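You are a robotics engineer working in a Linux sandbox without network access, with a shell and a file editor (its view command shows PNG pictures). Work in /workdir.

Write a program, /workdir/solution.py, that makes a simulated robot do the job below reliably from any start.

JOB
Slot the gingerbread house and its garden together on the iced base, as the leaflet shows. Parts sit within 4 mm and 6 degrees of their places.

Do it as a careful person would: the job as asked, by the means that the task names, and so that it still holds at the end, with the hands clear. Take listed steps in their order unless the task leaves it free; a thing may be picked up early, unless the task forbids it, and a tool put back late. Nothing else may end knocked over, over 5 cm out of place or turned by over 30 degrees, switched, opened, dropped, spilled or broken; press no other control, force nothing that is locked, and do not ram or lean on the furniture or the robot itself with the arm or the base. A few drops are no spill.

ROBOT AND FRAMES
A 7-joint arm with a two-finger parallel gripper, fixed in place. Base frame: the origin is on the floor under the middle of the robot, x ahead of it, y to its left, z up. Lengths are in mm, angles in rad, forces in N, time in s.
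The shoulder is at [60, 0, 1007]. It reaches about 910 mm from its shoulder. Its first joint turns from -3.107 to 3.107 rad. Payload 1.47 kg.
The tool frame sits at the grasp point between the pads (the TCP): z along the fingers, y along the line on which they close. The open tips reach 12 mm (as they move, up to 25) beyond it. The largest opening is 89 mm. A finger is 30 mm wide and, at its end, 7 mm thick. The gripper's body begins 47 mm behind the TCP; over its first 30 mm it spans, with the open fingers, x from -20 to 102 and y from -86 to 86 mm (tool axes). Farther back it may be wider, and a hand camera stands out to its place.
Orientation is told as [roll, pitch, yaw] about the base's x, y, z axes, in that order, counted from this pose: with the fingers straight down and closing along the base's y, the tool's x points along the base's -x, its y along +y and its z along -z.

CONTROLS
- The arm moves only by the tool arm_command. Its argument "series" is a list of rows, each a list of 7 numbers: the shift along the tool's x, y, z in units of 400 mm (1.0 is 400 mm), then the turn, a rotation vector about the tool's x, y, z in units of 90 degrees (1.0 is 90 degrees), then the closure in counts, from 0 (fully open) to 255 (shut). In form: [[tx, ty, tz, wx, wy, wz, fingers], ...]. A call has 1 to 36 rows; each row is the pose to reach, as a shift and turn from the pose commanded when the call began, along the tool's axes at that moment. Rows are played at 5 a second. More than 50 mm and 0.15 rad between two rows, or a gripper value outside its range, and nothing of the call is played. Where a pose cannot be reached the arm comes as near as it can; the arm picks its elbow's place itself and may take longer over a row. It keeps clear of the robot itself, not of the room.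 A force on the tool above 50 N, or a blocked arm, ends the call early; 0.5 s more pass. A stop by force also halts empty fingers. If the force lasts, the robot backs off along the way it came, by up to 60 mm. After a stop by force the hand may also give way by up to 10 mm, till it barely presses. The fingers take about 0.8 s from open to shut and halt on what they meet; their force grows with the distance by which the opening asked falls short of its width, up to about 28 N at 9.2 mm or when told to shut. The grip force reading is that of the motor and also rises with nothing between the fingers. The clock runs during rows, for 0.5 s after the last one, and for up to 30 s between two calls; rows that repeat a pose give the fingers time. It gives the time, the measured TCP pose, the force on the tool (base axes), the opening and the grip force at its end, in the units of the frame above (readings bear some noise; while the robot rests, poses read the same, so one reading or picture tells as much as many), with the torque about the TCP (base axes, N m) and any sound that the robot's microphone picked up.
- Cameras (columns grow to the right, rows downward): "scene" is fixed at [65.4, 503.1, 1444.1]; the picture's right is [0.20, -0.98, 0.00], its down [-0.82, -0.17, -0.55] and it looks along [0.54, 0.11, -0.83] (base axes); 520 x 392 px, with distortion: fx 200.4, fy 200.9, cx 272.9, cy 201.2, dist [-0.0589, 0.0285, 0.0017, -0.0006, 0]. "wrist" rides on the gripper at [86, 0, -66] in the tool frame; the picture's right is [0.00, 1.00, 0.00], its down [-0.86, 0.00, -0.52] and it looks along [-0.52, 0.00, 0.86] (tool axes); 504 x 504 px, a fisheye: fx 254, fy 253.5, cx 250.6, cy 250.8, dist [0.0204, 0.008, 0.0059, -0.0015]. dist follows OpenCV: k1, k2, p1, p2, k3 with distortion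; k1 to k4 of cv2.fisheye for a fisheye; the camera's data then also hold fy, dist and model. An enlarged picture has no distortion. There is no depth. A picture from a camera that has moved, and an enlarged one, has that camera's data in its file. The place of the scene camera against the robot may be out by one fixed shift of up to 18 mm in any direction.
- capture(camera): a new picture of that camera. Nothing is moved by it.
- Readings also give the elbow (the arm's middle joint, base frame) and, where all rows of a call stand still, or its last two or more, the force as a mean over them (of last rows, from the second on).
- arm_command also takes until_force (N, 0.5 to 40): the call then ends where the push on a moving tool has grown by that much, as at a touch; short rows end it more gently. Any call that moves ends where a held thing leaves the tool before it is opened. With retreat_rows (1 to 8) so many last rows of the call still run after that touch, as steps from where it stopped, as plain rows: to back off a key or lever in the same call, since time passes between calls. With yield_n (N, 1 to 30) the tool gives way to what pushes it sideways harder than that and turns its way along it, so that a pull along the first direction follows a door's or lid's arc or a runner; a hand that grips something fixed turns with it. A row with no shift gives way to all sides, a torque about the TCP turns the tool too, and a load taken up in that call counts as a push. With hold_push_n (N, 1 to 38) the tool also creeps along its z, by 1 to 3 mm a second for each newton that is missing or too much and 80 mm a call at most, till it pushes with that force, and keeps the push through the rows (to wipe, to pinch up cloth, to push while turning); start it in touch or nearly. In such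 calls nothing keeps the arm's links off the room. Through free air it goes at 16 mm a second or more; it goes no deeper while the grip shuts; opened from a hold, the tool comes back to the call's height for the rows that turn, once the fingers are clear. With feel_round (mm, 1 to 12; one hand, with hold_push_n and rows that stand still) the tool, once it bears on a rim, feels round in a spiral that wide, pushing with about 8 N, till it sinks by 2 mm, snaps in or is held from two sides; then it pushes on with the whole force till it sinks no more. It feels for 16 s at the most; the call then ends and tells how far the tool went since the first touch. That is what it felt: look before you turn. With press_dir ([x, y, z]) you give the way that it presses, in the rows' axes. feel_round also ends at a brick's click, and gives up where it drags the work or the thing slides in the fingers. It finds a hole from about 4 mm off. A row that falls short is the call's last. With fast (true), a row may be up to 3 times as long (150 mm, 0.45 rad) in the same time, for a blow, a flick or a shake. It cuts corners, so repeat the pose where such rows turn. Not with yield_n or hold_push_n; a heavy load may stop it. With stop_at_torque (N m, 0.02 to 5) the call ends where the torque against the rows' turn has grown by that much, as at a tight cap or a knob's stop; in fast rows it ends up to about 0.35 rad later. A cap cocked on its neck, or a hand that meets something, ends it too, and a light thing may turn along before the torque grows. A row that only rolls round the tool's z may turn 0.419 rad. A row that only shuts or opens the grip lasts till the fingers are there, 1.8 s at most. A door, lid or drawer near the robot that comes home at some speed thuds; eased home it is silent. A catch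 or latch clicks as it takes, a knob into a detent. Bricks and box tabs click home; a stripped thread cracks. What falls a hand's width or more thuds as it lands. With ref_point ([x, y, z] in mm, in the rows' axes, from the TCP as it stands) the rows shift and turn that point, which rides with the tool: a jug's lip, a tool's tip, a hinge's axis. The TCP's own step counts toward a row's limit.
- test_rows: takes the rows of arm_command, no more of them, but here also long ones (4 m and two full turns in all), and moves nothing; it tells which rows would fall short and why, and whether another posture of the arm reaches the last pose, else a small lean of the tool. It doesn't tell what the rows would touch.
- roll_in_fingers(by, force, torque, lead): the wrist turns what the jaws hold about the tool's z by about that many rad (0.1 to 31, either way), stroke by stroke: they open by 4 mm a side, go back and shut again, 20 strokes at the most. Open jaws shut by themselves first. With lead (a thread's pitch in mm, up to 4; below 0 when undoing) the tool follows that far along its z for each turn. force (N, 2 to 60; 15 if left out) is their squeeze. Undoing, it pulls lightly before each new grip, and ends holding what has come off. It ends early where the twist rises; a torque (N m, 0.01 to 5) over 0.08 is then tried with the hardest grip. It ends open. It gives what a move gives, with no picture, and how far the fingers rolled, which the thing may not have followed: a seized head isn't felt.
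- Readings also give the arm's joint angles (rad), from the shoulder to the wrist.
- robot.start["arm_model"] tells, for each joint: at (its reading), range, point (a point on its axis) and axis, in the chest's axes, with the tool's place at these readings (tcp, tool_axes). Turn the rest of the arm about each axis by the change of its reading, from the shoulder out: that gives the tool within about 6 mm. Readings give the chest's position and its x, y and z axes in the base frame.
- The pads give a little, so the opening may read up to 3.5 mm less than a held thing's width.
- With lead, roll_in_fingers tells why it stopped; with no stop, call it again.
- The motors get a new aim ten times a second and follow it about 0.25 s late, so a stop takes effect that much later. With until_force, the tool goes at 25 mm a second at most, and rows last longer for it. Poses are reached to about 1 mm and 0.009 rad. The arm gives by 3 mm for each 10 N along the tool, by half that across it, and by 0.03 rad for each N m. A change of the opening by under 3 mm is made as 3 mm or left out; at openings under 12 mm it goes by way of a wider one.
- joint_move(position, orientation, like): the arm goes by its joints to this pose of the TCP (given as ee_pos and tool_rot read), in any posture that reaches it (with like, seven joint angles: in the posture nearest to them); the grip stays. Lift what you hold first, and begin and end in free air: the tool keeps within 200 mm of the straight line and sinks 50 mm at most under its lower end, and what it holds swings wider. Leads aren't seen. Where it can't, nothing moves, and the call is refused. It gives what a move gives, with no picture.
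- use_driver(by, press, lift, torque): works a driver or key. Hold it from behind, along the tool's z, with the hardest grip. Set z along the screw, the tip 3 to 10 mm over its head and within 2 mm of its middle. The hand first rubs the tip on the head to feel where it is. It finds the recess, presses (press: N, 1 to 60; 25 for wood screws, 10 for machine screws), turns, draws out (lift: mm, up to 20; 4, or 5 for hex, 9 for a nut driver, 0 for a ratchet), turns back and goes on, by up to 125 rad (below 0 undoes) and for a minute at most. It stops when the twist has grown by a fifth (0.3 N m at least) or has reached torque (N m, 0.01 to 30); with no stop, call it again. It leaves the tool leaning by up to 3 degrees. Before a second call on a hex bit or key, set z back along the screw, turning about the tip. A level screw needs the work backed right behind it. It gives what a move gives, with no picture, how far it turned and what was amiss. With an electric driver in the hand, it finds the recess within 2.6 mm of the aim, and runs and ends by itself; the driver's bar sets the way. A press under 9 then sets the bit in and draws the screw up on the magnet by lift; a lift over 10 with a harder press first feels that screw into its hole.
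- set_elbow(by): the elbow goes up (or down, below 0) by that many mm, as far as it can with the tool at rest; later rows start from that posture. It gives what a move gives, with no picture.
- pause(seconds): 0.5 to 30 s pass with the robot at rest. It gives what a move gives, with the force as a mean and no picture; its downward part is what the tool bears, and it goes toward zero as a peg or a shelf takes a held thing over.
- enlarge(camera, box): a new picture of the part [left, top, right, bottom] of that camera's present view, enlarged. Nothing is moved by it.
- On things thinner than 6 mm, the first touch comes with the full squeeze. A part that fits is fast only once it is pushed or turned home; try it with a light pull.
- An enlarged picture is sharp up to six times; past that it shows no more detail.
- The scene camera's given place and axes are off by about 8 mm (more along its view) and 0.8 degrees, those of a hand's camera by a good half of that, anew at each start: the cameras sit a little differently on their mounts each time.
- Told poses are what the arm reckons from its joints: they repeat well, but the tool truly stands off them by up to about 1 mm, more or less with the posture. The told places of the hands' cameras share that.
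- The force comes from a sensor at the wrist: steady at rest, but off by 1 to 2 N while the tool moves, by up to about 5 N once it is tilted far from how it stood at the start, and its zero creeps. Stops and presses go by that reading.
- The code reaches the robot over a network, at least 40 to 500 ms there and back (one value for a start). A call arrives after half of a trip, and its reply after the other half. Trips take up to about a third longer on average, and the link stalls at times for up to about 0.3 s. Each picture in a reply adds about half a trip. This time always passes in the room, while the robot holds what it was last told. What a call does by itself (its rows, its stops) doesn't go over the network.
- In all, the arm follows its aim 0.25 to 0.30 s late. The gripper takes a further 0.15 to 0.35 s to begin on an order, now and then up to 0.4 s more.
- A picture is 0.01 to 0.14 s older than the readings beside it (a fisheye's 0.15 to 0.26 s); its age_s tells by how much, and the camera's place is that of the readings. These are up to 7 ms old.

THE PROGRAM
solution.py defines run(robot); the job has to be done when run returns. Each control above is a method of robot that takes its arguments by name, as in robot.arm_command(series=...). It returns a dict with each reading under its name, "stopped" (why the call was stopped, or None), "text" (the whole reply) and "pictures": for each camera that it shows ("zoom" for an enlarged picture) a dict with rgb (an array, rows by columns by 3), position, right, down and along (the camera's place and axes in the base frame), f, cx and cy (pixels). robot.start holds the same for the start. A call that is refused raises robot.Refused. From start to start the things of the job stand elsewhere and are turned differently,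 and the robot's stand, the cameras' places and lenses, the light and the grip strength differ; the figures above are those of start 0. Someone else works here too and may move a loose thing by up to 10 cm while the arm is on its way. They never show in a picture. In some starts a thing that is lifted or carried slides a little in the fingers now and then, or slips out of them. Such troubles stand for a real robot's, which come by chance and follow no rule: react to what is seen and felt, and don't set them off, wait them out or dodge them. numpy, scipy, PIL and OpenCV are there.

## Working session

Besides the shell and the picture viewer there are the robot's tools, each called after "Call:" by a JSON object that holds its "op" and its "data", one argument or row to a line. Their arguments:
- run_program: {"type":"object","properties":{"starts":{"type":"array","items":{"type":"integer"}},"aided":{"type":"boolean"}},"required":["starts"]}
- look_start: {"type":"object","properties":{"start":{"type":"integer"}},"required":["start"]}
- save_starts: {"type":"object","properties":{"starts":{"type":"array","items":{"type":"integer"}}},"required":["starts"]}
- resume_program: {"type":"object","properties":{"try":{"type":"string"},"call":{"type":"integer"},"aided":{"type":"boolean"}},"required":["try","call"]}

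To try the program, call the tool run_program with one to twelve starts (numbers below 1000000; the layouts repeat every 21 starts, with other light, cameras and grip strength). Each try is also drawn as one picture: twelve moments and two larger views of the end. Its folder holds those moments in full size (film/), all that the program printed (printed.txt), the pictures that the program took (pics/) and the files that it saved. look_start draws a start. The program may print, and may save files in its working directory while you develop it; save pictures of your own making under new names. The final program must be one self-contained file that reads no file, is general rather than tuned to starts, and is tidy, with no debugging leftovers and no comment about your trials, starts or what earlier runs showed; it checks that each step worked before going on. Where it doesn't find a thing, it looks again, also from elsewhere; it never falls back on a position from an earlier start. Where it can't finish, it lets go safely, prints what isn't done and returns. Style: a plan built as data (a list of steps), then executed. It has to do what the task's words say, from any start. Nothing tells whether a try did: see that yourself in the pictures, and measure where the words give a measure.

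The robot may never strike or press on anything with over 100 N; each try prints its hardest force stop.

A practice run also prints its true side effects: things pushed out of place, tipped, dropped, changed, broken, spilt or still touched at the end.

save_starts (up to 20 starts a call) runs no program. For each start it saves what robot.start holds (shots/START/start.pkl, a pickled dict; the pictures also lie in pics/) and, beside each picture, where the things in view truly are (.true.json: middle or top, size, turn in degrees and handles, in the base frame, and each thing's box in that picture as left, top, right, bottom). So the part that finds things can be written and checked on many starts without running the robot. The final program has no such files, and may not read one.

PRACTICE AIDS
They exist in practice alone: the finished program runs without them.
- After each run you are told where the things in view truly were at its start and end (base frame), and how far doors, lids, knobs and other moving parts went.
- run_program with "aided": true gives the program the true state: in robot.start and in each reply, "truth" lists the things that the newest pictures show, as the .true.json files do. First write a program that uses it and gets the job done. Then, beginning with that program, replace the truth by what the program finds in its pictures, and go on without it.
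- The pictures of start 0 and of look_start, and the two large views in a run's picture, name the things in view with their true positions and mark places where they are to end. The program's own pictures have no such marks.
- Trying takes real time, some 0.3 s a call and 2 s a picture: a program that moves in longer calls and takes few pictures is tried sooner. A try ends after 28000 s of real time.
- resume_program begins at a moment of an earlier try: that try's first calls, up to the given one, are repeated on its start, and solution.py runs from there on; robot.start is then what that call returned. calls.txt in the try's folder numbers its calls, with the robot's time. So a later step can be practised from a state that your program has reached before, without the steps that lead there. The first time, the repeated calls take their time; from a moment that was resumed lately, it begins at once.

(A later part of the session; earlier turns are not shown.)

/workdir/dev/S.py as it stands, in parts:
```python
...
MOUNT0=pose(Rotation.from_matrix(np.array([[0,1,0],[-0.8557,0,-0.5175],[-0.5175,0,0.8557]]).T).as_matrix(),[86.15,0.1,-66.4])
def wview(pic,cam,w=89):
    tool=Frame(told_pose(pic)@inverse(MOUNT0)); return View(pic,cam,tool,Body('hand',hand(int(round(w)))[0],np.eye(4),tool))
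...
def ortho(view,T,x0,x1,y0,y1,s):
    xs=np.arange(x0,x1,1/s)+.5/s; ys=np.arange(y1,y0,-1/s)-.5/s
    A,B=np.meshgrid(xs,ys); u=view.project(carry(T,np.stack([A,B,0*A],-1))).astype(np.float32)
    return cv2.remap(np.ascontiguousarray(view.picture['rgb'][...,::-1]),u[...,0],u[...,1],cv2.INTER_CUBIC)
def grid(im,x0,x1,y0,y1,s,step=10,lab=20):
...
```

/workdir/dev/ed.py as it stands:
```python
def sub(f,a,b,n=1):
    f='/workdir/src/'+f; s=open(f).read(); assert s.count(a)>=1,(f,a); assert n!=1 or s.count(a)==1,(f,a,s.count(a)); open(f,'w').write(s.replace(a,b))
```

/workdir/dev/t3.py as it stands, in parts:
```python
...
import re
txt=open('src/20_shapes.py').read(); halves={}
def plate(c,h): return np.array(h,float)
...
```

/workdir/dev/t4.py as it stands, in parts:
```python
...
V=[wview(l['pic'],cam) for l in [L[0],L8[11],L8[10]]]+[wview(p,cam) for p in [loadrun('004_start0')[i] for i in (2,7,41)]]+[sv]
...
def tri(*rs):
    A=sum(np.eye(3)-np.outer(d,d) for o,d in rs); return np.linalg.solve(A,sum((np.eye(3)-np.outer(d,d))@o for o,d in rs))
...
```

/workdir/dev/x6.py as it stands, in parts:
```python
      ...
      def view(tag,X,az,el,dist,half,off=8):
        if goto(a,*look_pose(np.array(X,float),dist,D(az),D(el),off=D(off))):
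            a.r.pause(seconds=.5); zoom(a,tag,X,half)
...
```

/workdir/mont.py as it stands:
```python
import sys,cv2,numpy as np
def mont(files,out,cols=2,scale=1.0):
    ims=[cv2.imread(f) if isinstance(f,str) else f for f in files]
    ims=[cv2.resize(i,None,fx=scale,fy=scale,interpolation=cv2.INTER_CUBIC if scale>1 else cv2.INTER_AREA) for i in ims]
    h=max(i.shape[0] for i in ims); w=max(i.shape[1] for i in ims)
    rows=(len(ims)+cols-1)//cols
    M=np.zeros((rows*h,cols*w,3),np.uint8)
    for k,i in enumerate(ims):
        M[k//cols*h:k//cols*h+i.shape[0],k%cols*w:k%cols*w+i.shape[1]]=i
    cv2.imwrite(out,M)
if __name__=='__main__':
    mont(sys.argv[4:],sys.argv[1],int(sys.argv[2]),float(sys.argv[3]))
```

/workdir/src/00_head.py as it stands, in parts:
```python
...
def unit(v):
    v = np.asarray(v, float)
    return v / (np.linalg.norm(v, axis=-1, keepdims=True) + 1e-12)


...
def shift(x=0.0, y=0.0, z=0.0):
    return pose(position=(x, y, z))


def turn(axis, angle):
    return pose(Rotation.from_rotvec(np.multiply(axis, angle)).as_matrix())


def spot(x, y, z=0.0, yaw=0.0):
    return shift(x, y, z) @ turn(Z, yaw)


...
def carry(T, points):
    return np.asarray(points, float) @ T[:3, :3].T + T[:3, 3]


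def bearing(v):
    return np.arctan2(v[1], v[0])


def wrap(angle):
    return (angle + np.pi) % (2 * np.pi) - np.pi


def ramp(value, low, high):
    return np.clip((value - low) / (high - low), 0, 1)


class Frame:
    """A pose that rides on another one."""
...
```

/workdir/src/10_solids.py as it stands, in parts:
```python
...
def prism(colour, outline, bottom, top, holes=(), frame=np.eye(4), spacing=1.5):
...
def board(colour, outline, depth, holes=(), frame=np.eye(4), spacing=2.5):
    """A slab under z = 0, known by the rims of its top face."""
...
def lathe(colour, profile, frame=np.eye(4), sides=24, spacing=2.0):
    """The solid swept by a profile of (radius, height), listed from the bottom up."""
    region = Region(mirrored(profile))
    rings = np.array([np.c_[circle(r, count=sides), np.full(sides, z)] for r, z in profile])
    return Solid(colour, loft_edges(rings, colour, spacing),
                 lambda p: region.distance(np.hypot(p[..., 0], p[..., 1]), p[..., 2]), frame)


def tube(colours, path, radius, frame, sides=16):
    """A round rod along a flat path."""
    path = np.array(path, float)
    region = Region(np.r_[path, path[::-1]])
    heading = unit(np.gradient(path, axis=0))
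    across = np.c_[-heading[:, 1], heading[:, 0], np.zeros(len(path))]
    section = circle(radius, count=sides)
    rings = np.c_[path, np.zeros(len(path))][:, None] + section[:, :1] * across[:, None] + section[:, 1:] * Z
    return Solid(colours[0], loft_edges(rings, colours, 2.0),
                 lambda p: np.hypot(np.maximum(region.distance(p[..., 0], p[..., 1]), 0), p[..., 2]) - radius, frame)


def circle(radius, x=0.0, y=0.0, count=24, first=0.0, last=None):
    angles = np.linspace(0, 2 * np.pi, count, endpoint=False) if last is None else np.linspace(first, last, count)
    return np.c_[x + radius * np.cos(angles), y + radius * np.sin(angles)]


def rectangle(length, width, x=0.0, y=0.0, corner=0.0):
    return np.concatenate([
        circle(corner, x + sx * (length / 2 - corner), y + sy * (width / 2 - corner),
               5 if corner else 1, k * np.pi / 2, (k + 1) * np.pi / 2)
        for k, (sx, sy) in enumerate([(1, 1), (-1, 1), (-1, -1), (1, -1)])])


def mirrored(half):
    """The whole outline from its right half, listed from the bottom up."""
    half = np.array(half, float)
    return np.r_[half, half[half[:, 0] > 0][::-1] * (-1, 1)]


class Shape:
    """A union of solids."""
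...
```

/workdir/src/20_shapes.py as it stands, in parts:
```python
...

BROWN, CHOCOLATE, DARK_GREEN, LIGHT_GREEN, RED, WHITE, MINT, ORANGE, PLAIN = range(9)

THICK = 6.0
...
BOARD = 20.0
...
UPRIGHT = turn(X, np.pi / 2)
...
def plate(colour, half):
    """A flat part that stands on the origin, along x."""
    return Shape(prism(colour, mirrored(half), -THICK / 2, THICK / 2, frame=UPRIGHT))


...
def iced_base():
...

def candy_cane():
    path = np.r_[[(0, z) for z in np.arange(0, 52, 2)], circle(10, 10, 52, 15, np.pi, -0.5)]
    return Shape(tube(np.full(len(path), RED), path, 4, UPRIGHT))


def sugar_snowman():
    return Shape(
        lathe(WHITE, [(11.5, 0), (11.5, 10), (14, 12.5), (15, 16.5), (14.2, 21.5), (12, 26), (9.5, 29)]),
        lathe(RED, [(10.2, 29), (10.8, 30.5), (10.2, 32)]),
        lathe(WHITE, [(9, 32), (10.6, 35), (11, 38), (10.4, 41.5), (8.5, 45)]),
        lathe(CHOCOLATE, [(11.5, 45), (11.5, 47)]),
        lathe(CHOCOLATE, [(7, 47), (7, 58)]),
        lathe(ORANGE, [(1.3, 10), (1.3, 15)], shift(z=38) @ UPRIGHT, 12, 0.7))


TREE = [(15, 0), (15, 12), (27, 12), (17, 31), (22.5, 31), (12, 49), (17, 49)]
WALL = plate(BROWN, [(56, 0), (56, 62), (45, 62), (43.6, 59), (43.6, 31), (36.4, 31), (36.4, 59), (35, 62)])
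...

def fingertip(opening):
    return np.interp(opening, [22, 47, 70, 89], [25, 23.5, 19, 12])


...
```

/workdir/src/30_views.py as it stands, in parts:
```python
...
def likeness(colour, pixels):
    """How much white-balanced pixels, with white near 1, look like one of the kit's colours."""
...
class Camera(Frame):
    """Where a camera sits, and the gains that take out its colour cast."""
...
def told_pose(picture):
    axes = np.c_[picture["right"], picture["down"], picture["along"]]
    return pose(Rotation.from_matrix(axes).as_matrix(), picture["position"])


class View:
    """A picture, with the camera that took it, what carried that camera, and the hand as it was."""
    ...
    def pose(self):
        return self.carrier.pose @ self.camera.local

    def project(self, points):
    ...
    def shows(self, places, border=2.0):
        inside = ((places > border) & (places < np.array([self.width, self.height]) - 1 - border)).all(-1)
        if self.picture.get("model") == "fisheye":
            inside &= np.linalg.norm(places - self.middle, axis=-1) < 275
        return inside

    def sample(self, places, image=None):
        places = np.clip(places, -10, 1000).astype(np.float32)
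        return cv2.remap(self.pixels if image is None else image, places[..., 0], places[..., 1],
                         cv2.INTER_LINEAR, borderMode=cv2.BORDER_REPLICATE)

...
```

View /workdir/v/b.png

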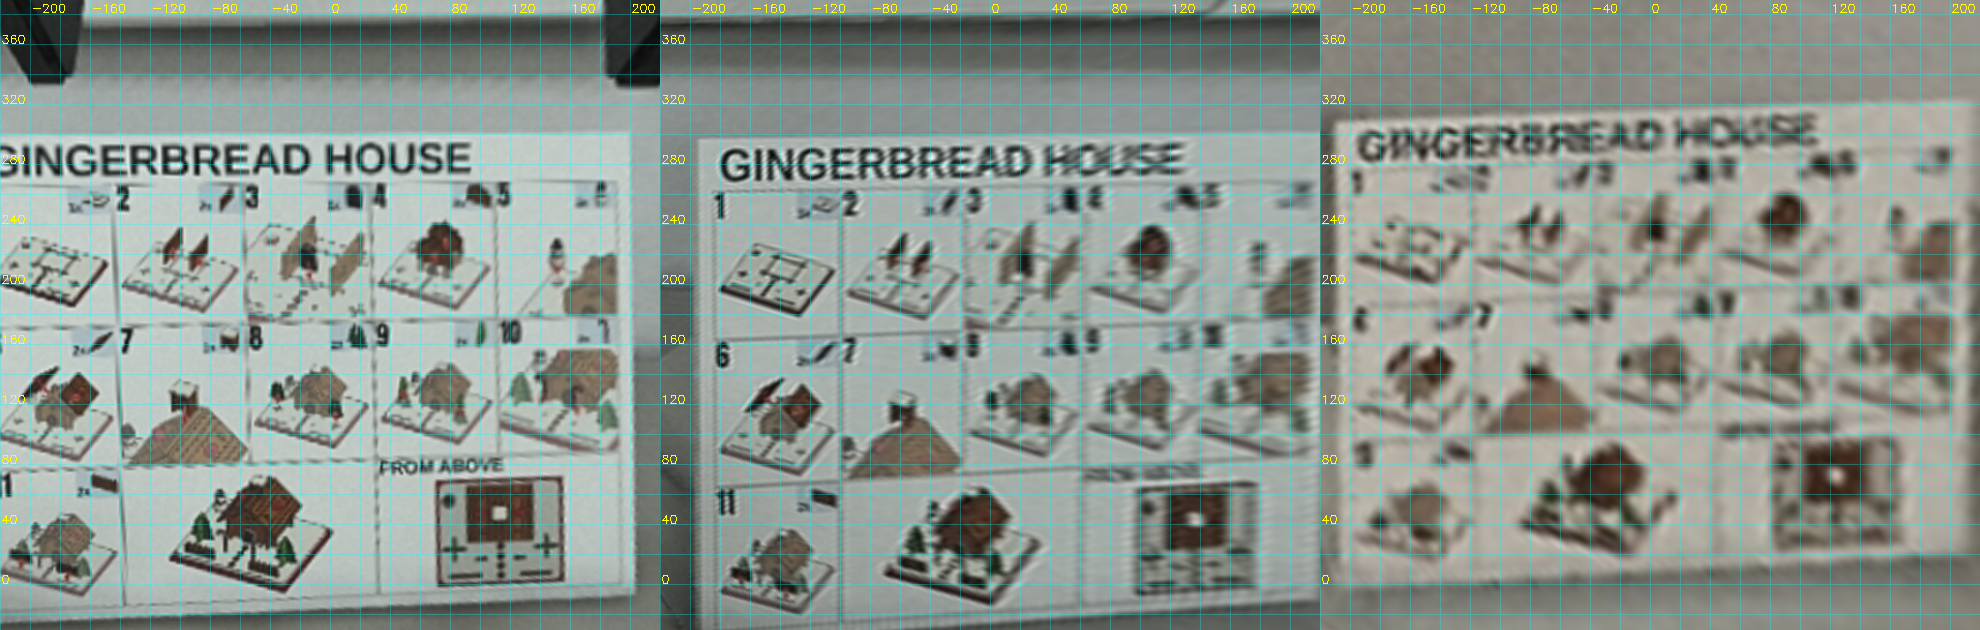

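```bash
cd /workdir; cat >> dev/t4.py <<'EOF'
def ray(i,u,v): p=carry(T,[u/1.5-220,390-v/1.5,0]); o=V[i].pose[:3,3]; return o,unit(p-o)
Q=np.array([tri(ray(0,*a),ray(1,*b)) for a,b in [((499,513),(536,519)),((182,386),(243,393)),((471,146),(523,147)),((178,229),(239,235)),((300,592),(334,604)),((556,248),(600,250))]])
c=Q.mean(0); n=np.linalg.svd(Q-c)[2][2]; n*=np.sign(n[2]); print(Q,(Q-c)@n,n,np.arccos(n[2])/DEG)
ex=unit(np.cross(Z,n)); ey=np.cross(n,ex); o=c-ey*(c[2]-740)/ey[2]; T=pose(np.c_[ex,ey,n],o); print(T,bearing(ex)/DEG)
b=(-280,200,-30,370)
mont([grid(ortho(V[i],T,*b,1.35),*b,1.35,20,40) for i in (0,1,6)],'v/b.png',3,1)
EOF
python3 dev/t4.py | tail -11
```

```text
 [  0.     0.     0.     1.  ]]
[[803.37 368.2  794.12]
 [663.83 519.42 869.97]
 [859.27 472.46 996.93]
 [692.24 560.22 952.99]
 [685.5  425.89 749.58]
 [884.82 414.27 940.68]] [ 1.44  1.85 -0.71 -0.48 -2.06 -0.04] [-0.5  -0.71  0.49] 60.468522779239194
[[  0.82   0.29  -0.5  717.59]
 [ -0.58   0.4   -0.71 393.55]
 [  0.     0.87   0.49 740.  ]
 [  0.     0.     0.     1.  ]] -35.38077576282184
```

View /workdir/v/b.png

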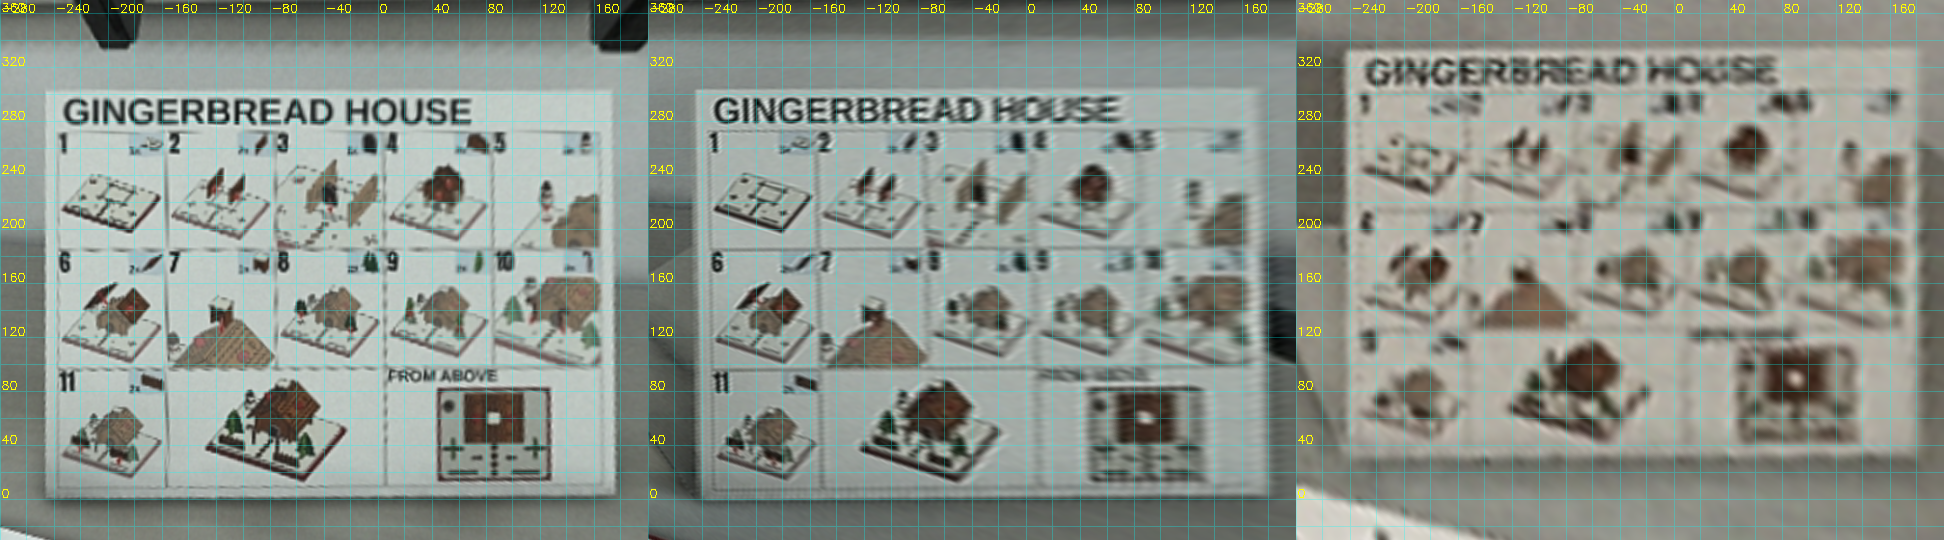

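```bash
cd /workdir; python3 - <<'EOF'
import sys,re; sys.path.insert(0,'dev')
from ed import sub
s=open('src/10_solids.py').read(); a=s.index('def tube('); b=s.index('def circle('); open('src/10_solids.py','w').write(s[:a]+s[b:])
s=open('src/20_shapes.py').read(); a=s.index('def candy_cane('); b=s.index('def sugar_snowman(')
s=s[:a]+'''def candy_cane():
    path = np.r_[np.linspace((0, 0), (0, 53), 14), circle(9, 9, 53, 8, np.pi, 0)[1:], [(18, 49)]]
    stripes = []
    for k, (start, end) in enumerate(zip(path, path[1:])):
        frame = shift(start[0], 0, start[1]) @ turn(Y, np.arctan2(*(end - start)))
        stripes.append(lathe(RED if k % 2 else WHITE, [(4, 0), (4, np.linalg.norm(end - start))], frame, 16, 1.1))
    return Shape(*stripes)


'''+s[b:]
a=s.index('TREE = ['); b=s.index('def fingertip(')
s=s[:a]+'''TREE = [(15, 0), (15, 12), (27, 12), (16.7, 31), (22.7, 31), (12.3, 49), (17.4, 49)]
WALL = plate(BROWN, [(56, 0), (56, 62), (45, 62), (43.6, 59), (43.6, 31), (36.4, 31), (36.4, 59), (35, 62)])
GABLE = plate(BROWN, [(40, 0), (41.4, 3), (41.4, 32), (48.6, 32), (48.6, 3), (50, 0), (60, 0), (60, 60), (41, 75.2),
                      (45, 80.2), (45.3, 83.2), (37.2, 89.7), (34.2, 88.8), (30.1, 83.9), (0, 108)])
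DOOR = plate(CHOCOLATE, np.r_[[(15, 0)], circle(15, 0, 34, 5, 0, np.pi / 2).round(6)])
FENCE = plate(BROWN, [(35, 0), (35, 29.6), (28, 36.4), (21, 29.5), (14, 36.4), (7, 29.5), (0, 36.4)])
DARK_TREE = plate(DARK_GREEN, TREE + [(6.7, 66), (5, 66), (3.6, 63), (3.6, 33)])
LIGHT_TREE = plate(LIGHT_GREEN, [(3.6, 34.6), (3.6, 3), (5, 0)] + TREE + [(0, 76)])
ROOF = Shape(prism(BROWN, rectangle(90, 124), 0, THICK, [rectangle(16, 8, 0, y) for y in (-40, 40)]),
             lathe(RED, [(9, 6), (9, 16), (7.5, 20.5), (4.5, 23), (0.5, 24)]))
CHIMNEY = Shape(prism(BROWN, mirrored([(0, 12), (14.6, 0.3), (15, 1), (15, 38)]), -13, 13, frame=UPRIGHT),
                prism(WHITE, rectangle(31.6, 27.6, corner=1.5), 38, 40.5))
CANE = candy_cane()
SNOWMAN = sugar_snowman()
BASE = iced_base()
RACK = Shape(board(WHITE, rectangle(272, 300, 0, -115, 12), BOARD))
TRAY = Shape(board(MINT, rectangle(271, 300, 0, -68, 12), BOARD, [circle(12.25, 70, -113)]))
LEANING = turn(X, 60 * DEG)
LEAFLET = Shape(prism(PLAIN, rectangle(430, 305, 0, 150), -4, 4, frame=LEANING, spacing=4),
                prism(PLAIN, rectangle(430, 150, 0, 75), 0, 3, spacing=8))
TABLE = Shape(prism(PLAIN, rectangle(3000, 3000), -40, 0, spacing=3000))


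'''+s[b:]
s=s.replace('(7, 58)','(7, 57)').replace('[(11.5, 45), (11.5, 47)]','[(11.7, 45), (11.7, 47)]')
open('src/20_shapes.py','w').write(s)
sub('20_shapes.py','MINT, ORANGE, PLAIN = range(9)','MINT, ORANGE, INK, PLAIN = range(10)')
EOF
cat > src/45_search.py <<'EOF'
# ---------------------------------------------------------------------------------------------
# Finding things from afar by their colours
# ---------------------------------------------------------------------------------------------

TABLE_HEIGHT = 740.0
CELL = 4.0
MAP = np.stack(np.meshgrid(np.arange(-350, 1150, CELL), np.arange(-900, 1100, CELL), indexing="ij"), -1)


def marks(colour, weight, points, height=0.0, frame=np.eye(4)):
    """Points of a thing, counted from the table, that should show a colour (or not, by the weight)."""
    points = np.array(points, float)
    if points.shape[1] == 2:
        points = np.c_[points, np.zeros(len(points))]
    return [(colour, weight / len(points), point) for point in carry(shift(z=height) @ frame, points)]


def both_sides(points):
    return list(points) + [(-point[0], *point[1:]) for point in points if point[0]]


BASE_BLANKS = both_sides([(0, 40), (20, 25), (20, 55), (80, 20), (80, 70), (115, 15), (65, -30), (65, -60),
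                          (20, -80), (0, 97), (120, -68)]) + [(112, 70)]
BASE_MARKS = (marks(INK, 1.6, both_sides([(45, y) for y in (-8, 20, 40, 60, 88)] + [(0, 0), (25, 0), (0, 80), (25, 80)]
                                         + [(x, -94) for x in (52, 78, 104)] + [(102, -35), (92, -35), (102, -45)]
                                         + [(0, -32 - 21 * k) for k in range(4)]) + [(-112, 70)], BOARD)
              + marks(INK, -1.6, BASE_BLANKS, BOARD) + marks(WHITE, 0.3, BASE_BLANKS, BOARD))
RACK_MARKS = (marks(BROWN, 0.3, both_sides([(x, y, 60) for x in (40, 66, 92) for y in (0, -60)]), 0)
              + marks(BROWN, 0.15, both_sides([(x, -180, 35) for x in (45, 66, 87)]))
              + marks(DARK_GREEN, 0.3, [(x + dx, -120, 35) for x in (-100, -34) for dx in (-10, 10)])
              + marks(LIGHT_GREEN, 0.3, [(x + dx, -120, 35) for x in (100, 34) for dx in (-10, 10)])
              + marks(WHITE, 0.1, both_sides([(0, -180), (60, -240), (115, -240), (120, -200)]), BOARD))
TRAY_MARKS = (marks(MINT, 0.6, both_sides([(125, y) for y in (70, 0, -80, -150, -205)] + [(0, 70), (0, 0), (60, -205)]),
                    BOARD)
              + marks(MINT, -0.6, both_sides([(150, y) for y in (60, -70, -200)] + [(90, 98), (90, -234)]), BOARD)
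              + marks(MINT, -0.4, both_sides(list(product((30, 98), (-48, 0, 48)))), BOARD)
              + marks(BROWN, 0.4, both_sides(list(product((64,), (-54, -24, 24, 54)))), BOARD + THICK))
LEAFLET_BLANKS = [(-100, 65), (-95, 35), (25, 65), (55, 45), (185, 50), (185, 20), (175, 285), (-165, 248), (190, 240),
                  (125, 235), (-105, 145), (-50, 145), (30, 20)]
LEAFLET_MARKS = (marks(INK, 1.6, [(x, 287) for x in range(-185, 100, 40)]
                       + [(-78, 232), (0, 228), (83, 232), (181, 205), (-152, 145), (-78, 112), (7, 145), (88, 145),
                          (173, 150), (-155, 55), (-30, 68), (-35, 55), (108, 62), (132, 62)], frame=LEANING)
                 + marks(INK, -1.6, LEAFLET_BLANKS, frame=LEANING) + marks(WHITE, 0.3, LEAFLET_BLANKS, frame=LEANING))


def colour_map(view, colour, height, ink_width):
    """How much each cell of a level plane shows a colour."""
    places = view.project(np.concatenate([MAP, np.full(MAP.shape[:2] + (1,), height)], -1))
    pixels = view.sample(places)
    if colour == INK:
        brightness = pixels.min(-1)
        paper = cv2.morphologyEx(brightness, cv2.MORPH_CLOSE, np.ones((int(ink_width / CELL),) * 2))
        like = (1 - brightness / (paper + 0.02)) * ramp(paper, 0.35, 0.55)
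    else:
        like = likeness(colour, pixels)
    return like * view.shows(places)


def vote(views, pattern, table, ink_width=24.0, blur=3.0):
    """The spot on the table where a pattern of marks fits the views best, and how well."""
    levels = {(colour, round(point[2] / 10) * 10) for colour, _, point in pattern}
    maps = {(colour, z): cv2.GaussianBlur(sum(colour_map(view, colour, table + z, ink_width) for view in views)
                                          .astype(np.float32) / len(views), None, blur / CELL) for colour, z in levels}
    rim, best = 85, (-np.inf, None)
    maps = {level: np.pad(like, rim) for level, like in maps.items()}
    rows, columns = MAP.shape[:2]
    for yaw in np.arange(0, 360, 3) * DEG:
        score = np.zeros((rows, columns), np.float32)
        cells = np.round(carry(turn(Z, yaw), [point for _, _, point in pattern])[:, :2] / CELL).astype(int) + rim
        for (colour, weight, point), (i, j) in zip(pattern, cells):
            score += np.float32(weight) * maps[colour, round(point[2] / 10) * 10][i:i + rows, j:j + columns]
        if score.max() > best[0]:
            best = score.max(), spot(*MAP[np.unravel_index(score.argmax(), score.shape)], table, yaw)
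    return best


def grey_gains(pixels):
    """The gains that make the bright, pale ones among these pixels grey."""
    pixels = pixels.reshape(-1, 3).astype(float)
    pale = pixels[(pixels.max(1) < 250) & (np.ptp(pixels, axis=1) < 0.3 * pixels.max(1))]
    if len(pale) < 20:
        return np.ones(3)
    bright = pale[pale.sum(1) >= np.percentile(pale.sum(1), 70)]
    colour = np.median(bright / bright.mean(1, keepdims=True), axis=0)
    return colour.mean() / colour


EOF
cat > dev/t5.py <<'EOF'
exec(open('/workdir/dev/S.py').read())
ims=[]
for i in range(11):
    st=pickle.load(open(f'shots/{i}/start.pkl','rb')); sc=st['pictures']['scene']; wr=st['pictures']['wrist']
    if i==0: print({k:v for k,v in wr.items() if k!='rgb'},st['ee_pos'],st['tool_rot'])
    c=Camera(told_pose(sc)); c.gains=grey_gains(sc['rgb']); sv=View(sc,c,Frame(np.eye(4)),None)
    c=Camera(MOUNT0); c.gains=grey_gains(wr['rgb']); wv=wview(wr,c)
    t={x['name']:x for x in json.load(open(f'shots/{i}/pics/000_scene.true.json'))['things']}; b=t['iced house base']
    im=sc['rgb'][...,::-1].copy(); out=[]
    for n,M,kw in [('base',BASE_MARKS,{}),('rack',RACK_MARKS,{}),('tray',TRAY_MARKS,{}),('leaf',LEAFLET_MARKS,dict(ink_width=100,blur=6))]:
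        t0=time.time(); s,T=vote([sv],M,740,**kw); out.append('%s %.2f'%(n,s))
        if n=='base':
            out.append(str(np.r_[T[:2,3]-b['centre'][:2],wrap(bearing(T[:3,0])-b['yaw']*DEG)/DEG].round()))
            s2,T2=vote([wv],M,740); out.append('wr %.2f '%s2+str(np.r_[T2[:2,3]-b['centre'][:2],wrap(bearing(T2[:3,0])-b['yaw']*DEG)/DEG].round()))
        for (c,w,p) in M: cv2.circle(im,tuple(sv.project(carry(T,p)).round().astype(int).tolist()),1,(255,0,255) if w>0 else (255,255,0),-1)
    print(i,*out,'%.1fs'%(time.time()-t0)); ims.append(im)
mont(ims,'v/a.png',4,.95)
EOF
python3 dev/t5.py
```

```text
{'position': array([ 368.6,   36.6, 1114. ]), 'right': array([-0.,  1., -0.]), 'down': array([0.86, 0.  , 0.52]), 'along': array([ 0.52, -0.  , -0.86]), 'f': 254.0, 'cx': 250.6, 'cy': 250.8, 'fy': 253.5, 'dist': array([ 0.02,  0.01,  0.01, -0.  ]), 'model': 'fisheye', 'age_s': 0.223} [455.0, 36.9, 1047.6] [0.0, 0.0, 0.0]
0 base 0.98 [22.  5. -1.] wr 0.98 [  2. -11.  -1.] rack 0.76 tray 0.80 leaf 0.93 1.3s
1 base 1.13 [ 6.  5. -0.] wr 1.11 [ 2. -7. -0.] rack 0.72 tray 0.95 leaf 0.65 1.0s
2 base 1.01 [-4. -8.  1.] wr 0.78 [0. 4. 1.] rack 0.84 tray 0.97 leaf 0.67 1.0s
3 base 0.96 [9. 3. 0.] wr 0.74 [-3.  3.  0.] rack 0.57 tray 0.99 leaf 0.78 1.0s
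4 base 0.82 [ 8. 19.  2.] wr 0.63 [-4. -1.  2.] rack 0.73 tray 0.94 leaf 0.85 1.1s
5 base 0.83 [  4. -27.   0.] wr 0.64 [-28.  97.   0.] rack 0.91 tray 0.77 leaf 1.00 1.0s
6 base 0.72 [-7. 12.  0.] wr 0.70 [-7.  0.  0.] rack 0.67 tray 1.00 leaf 0.74 1.1s
7 base 0.89 [18. -4.  1.] wr 1.04 [ 2. -8.  1.] rack 0.91 tray 0.66 leaf 0.92 1.2s
8 base 0.79 [  0. -11.   2.] wr 0.64 [-228.  321.  158.] rack 0.65 tray 0.90 leaf 0.70 1.0s
9 base 1.00 [ 0. -9.  1.] wr 0.90 [ 8. -5.  1.] rack 0.60 tray 0.92 leaf 0.90 1.0s
10 base 1.07 [ 2.  9. -0.] wr 1.06 [-2. -3. -0.] rack 0.68 tray 0.98 leaf 0.92 1.2s
```

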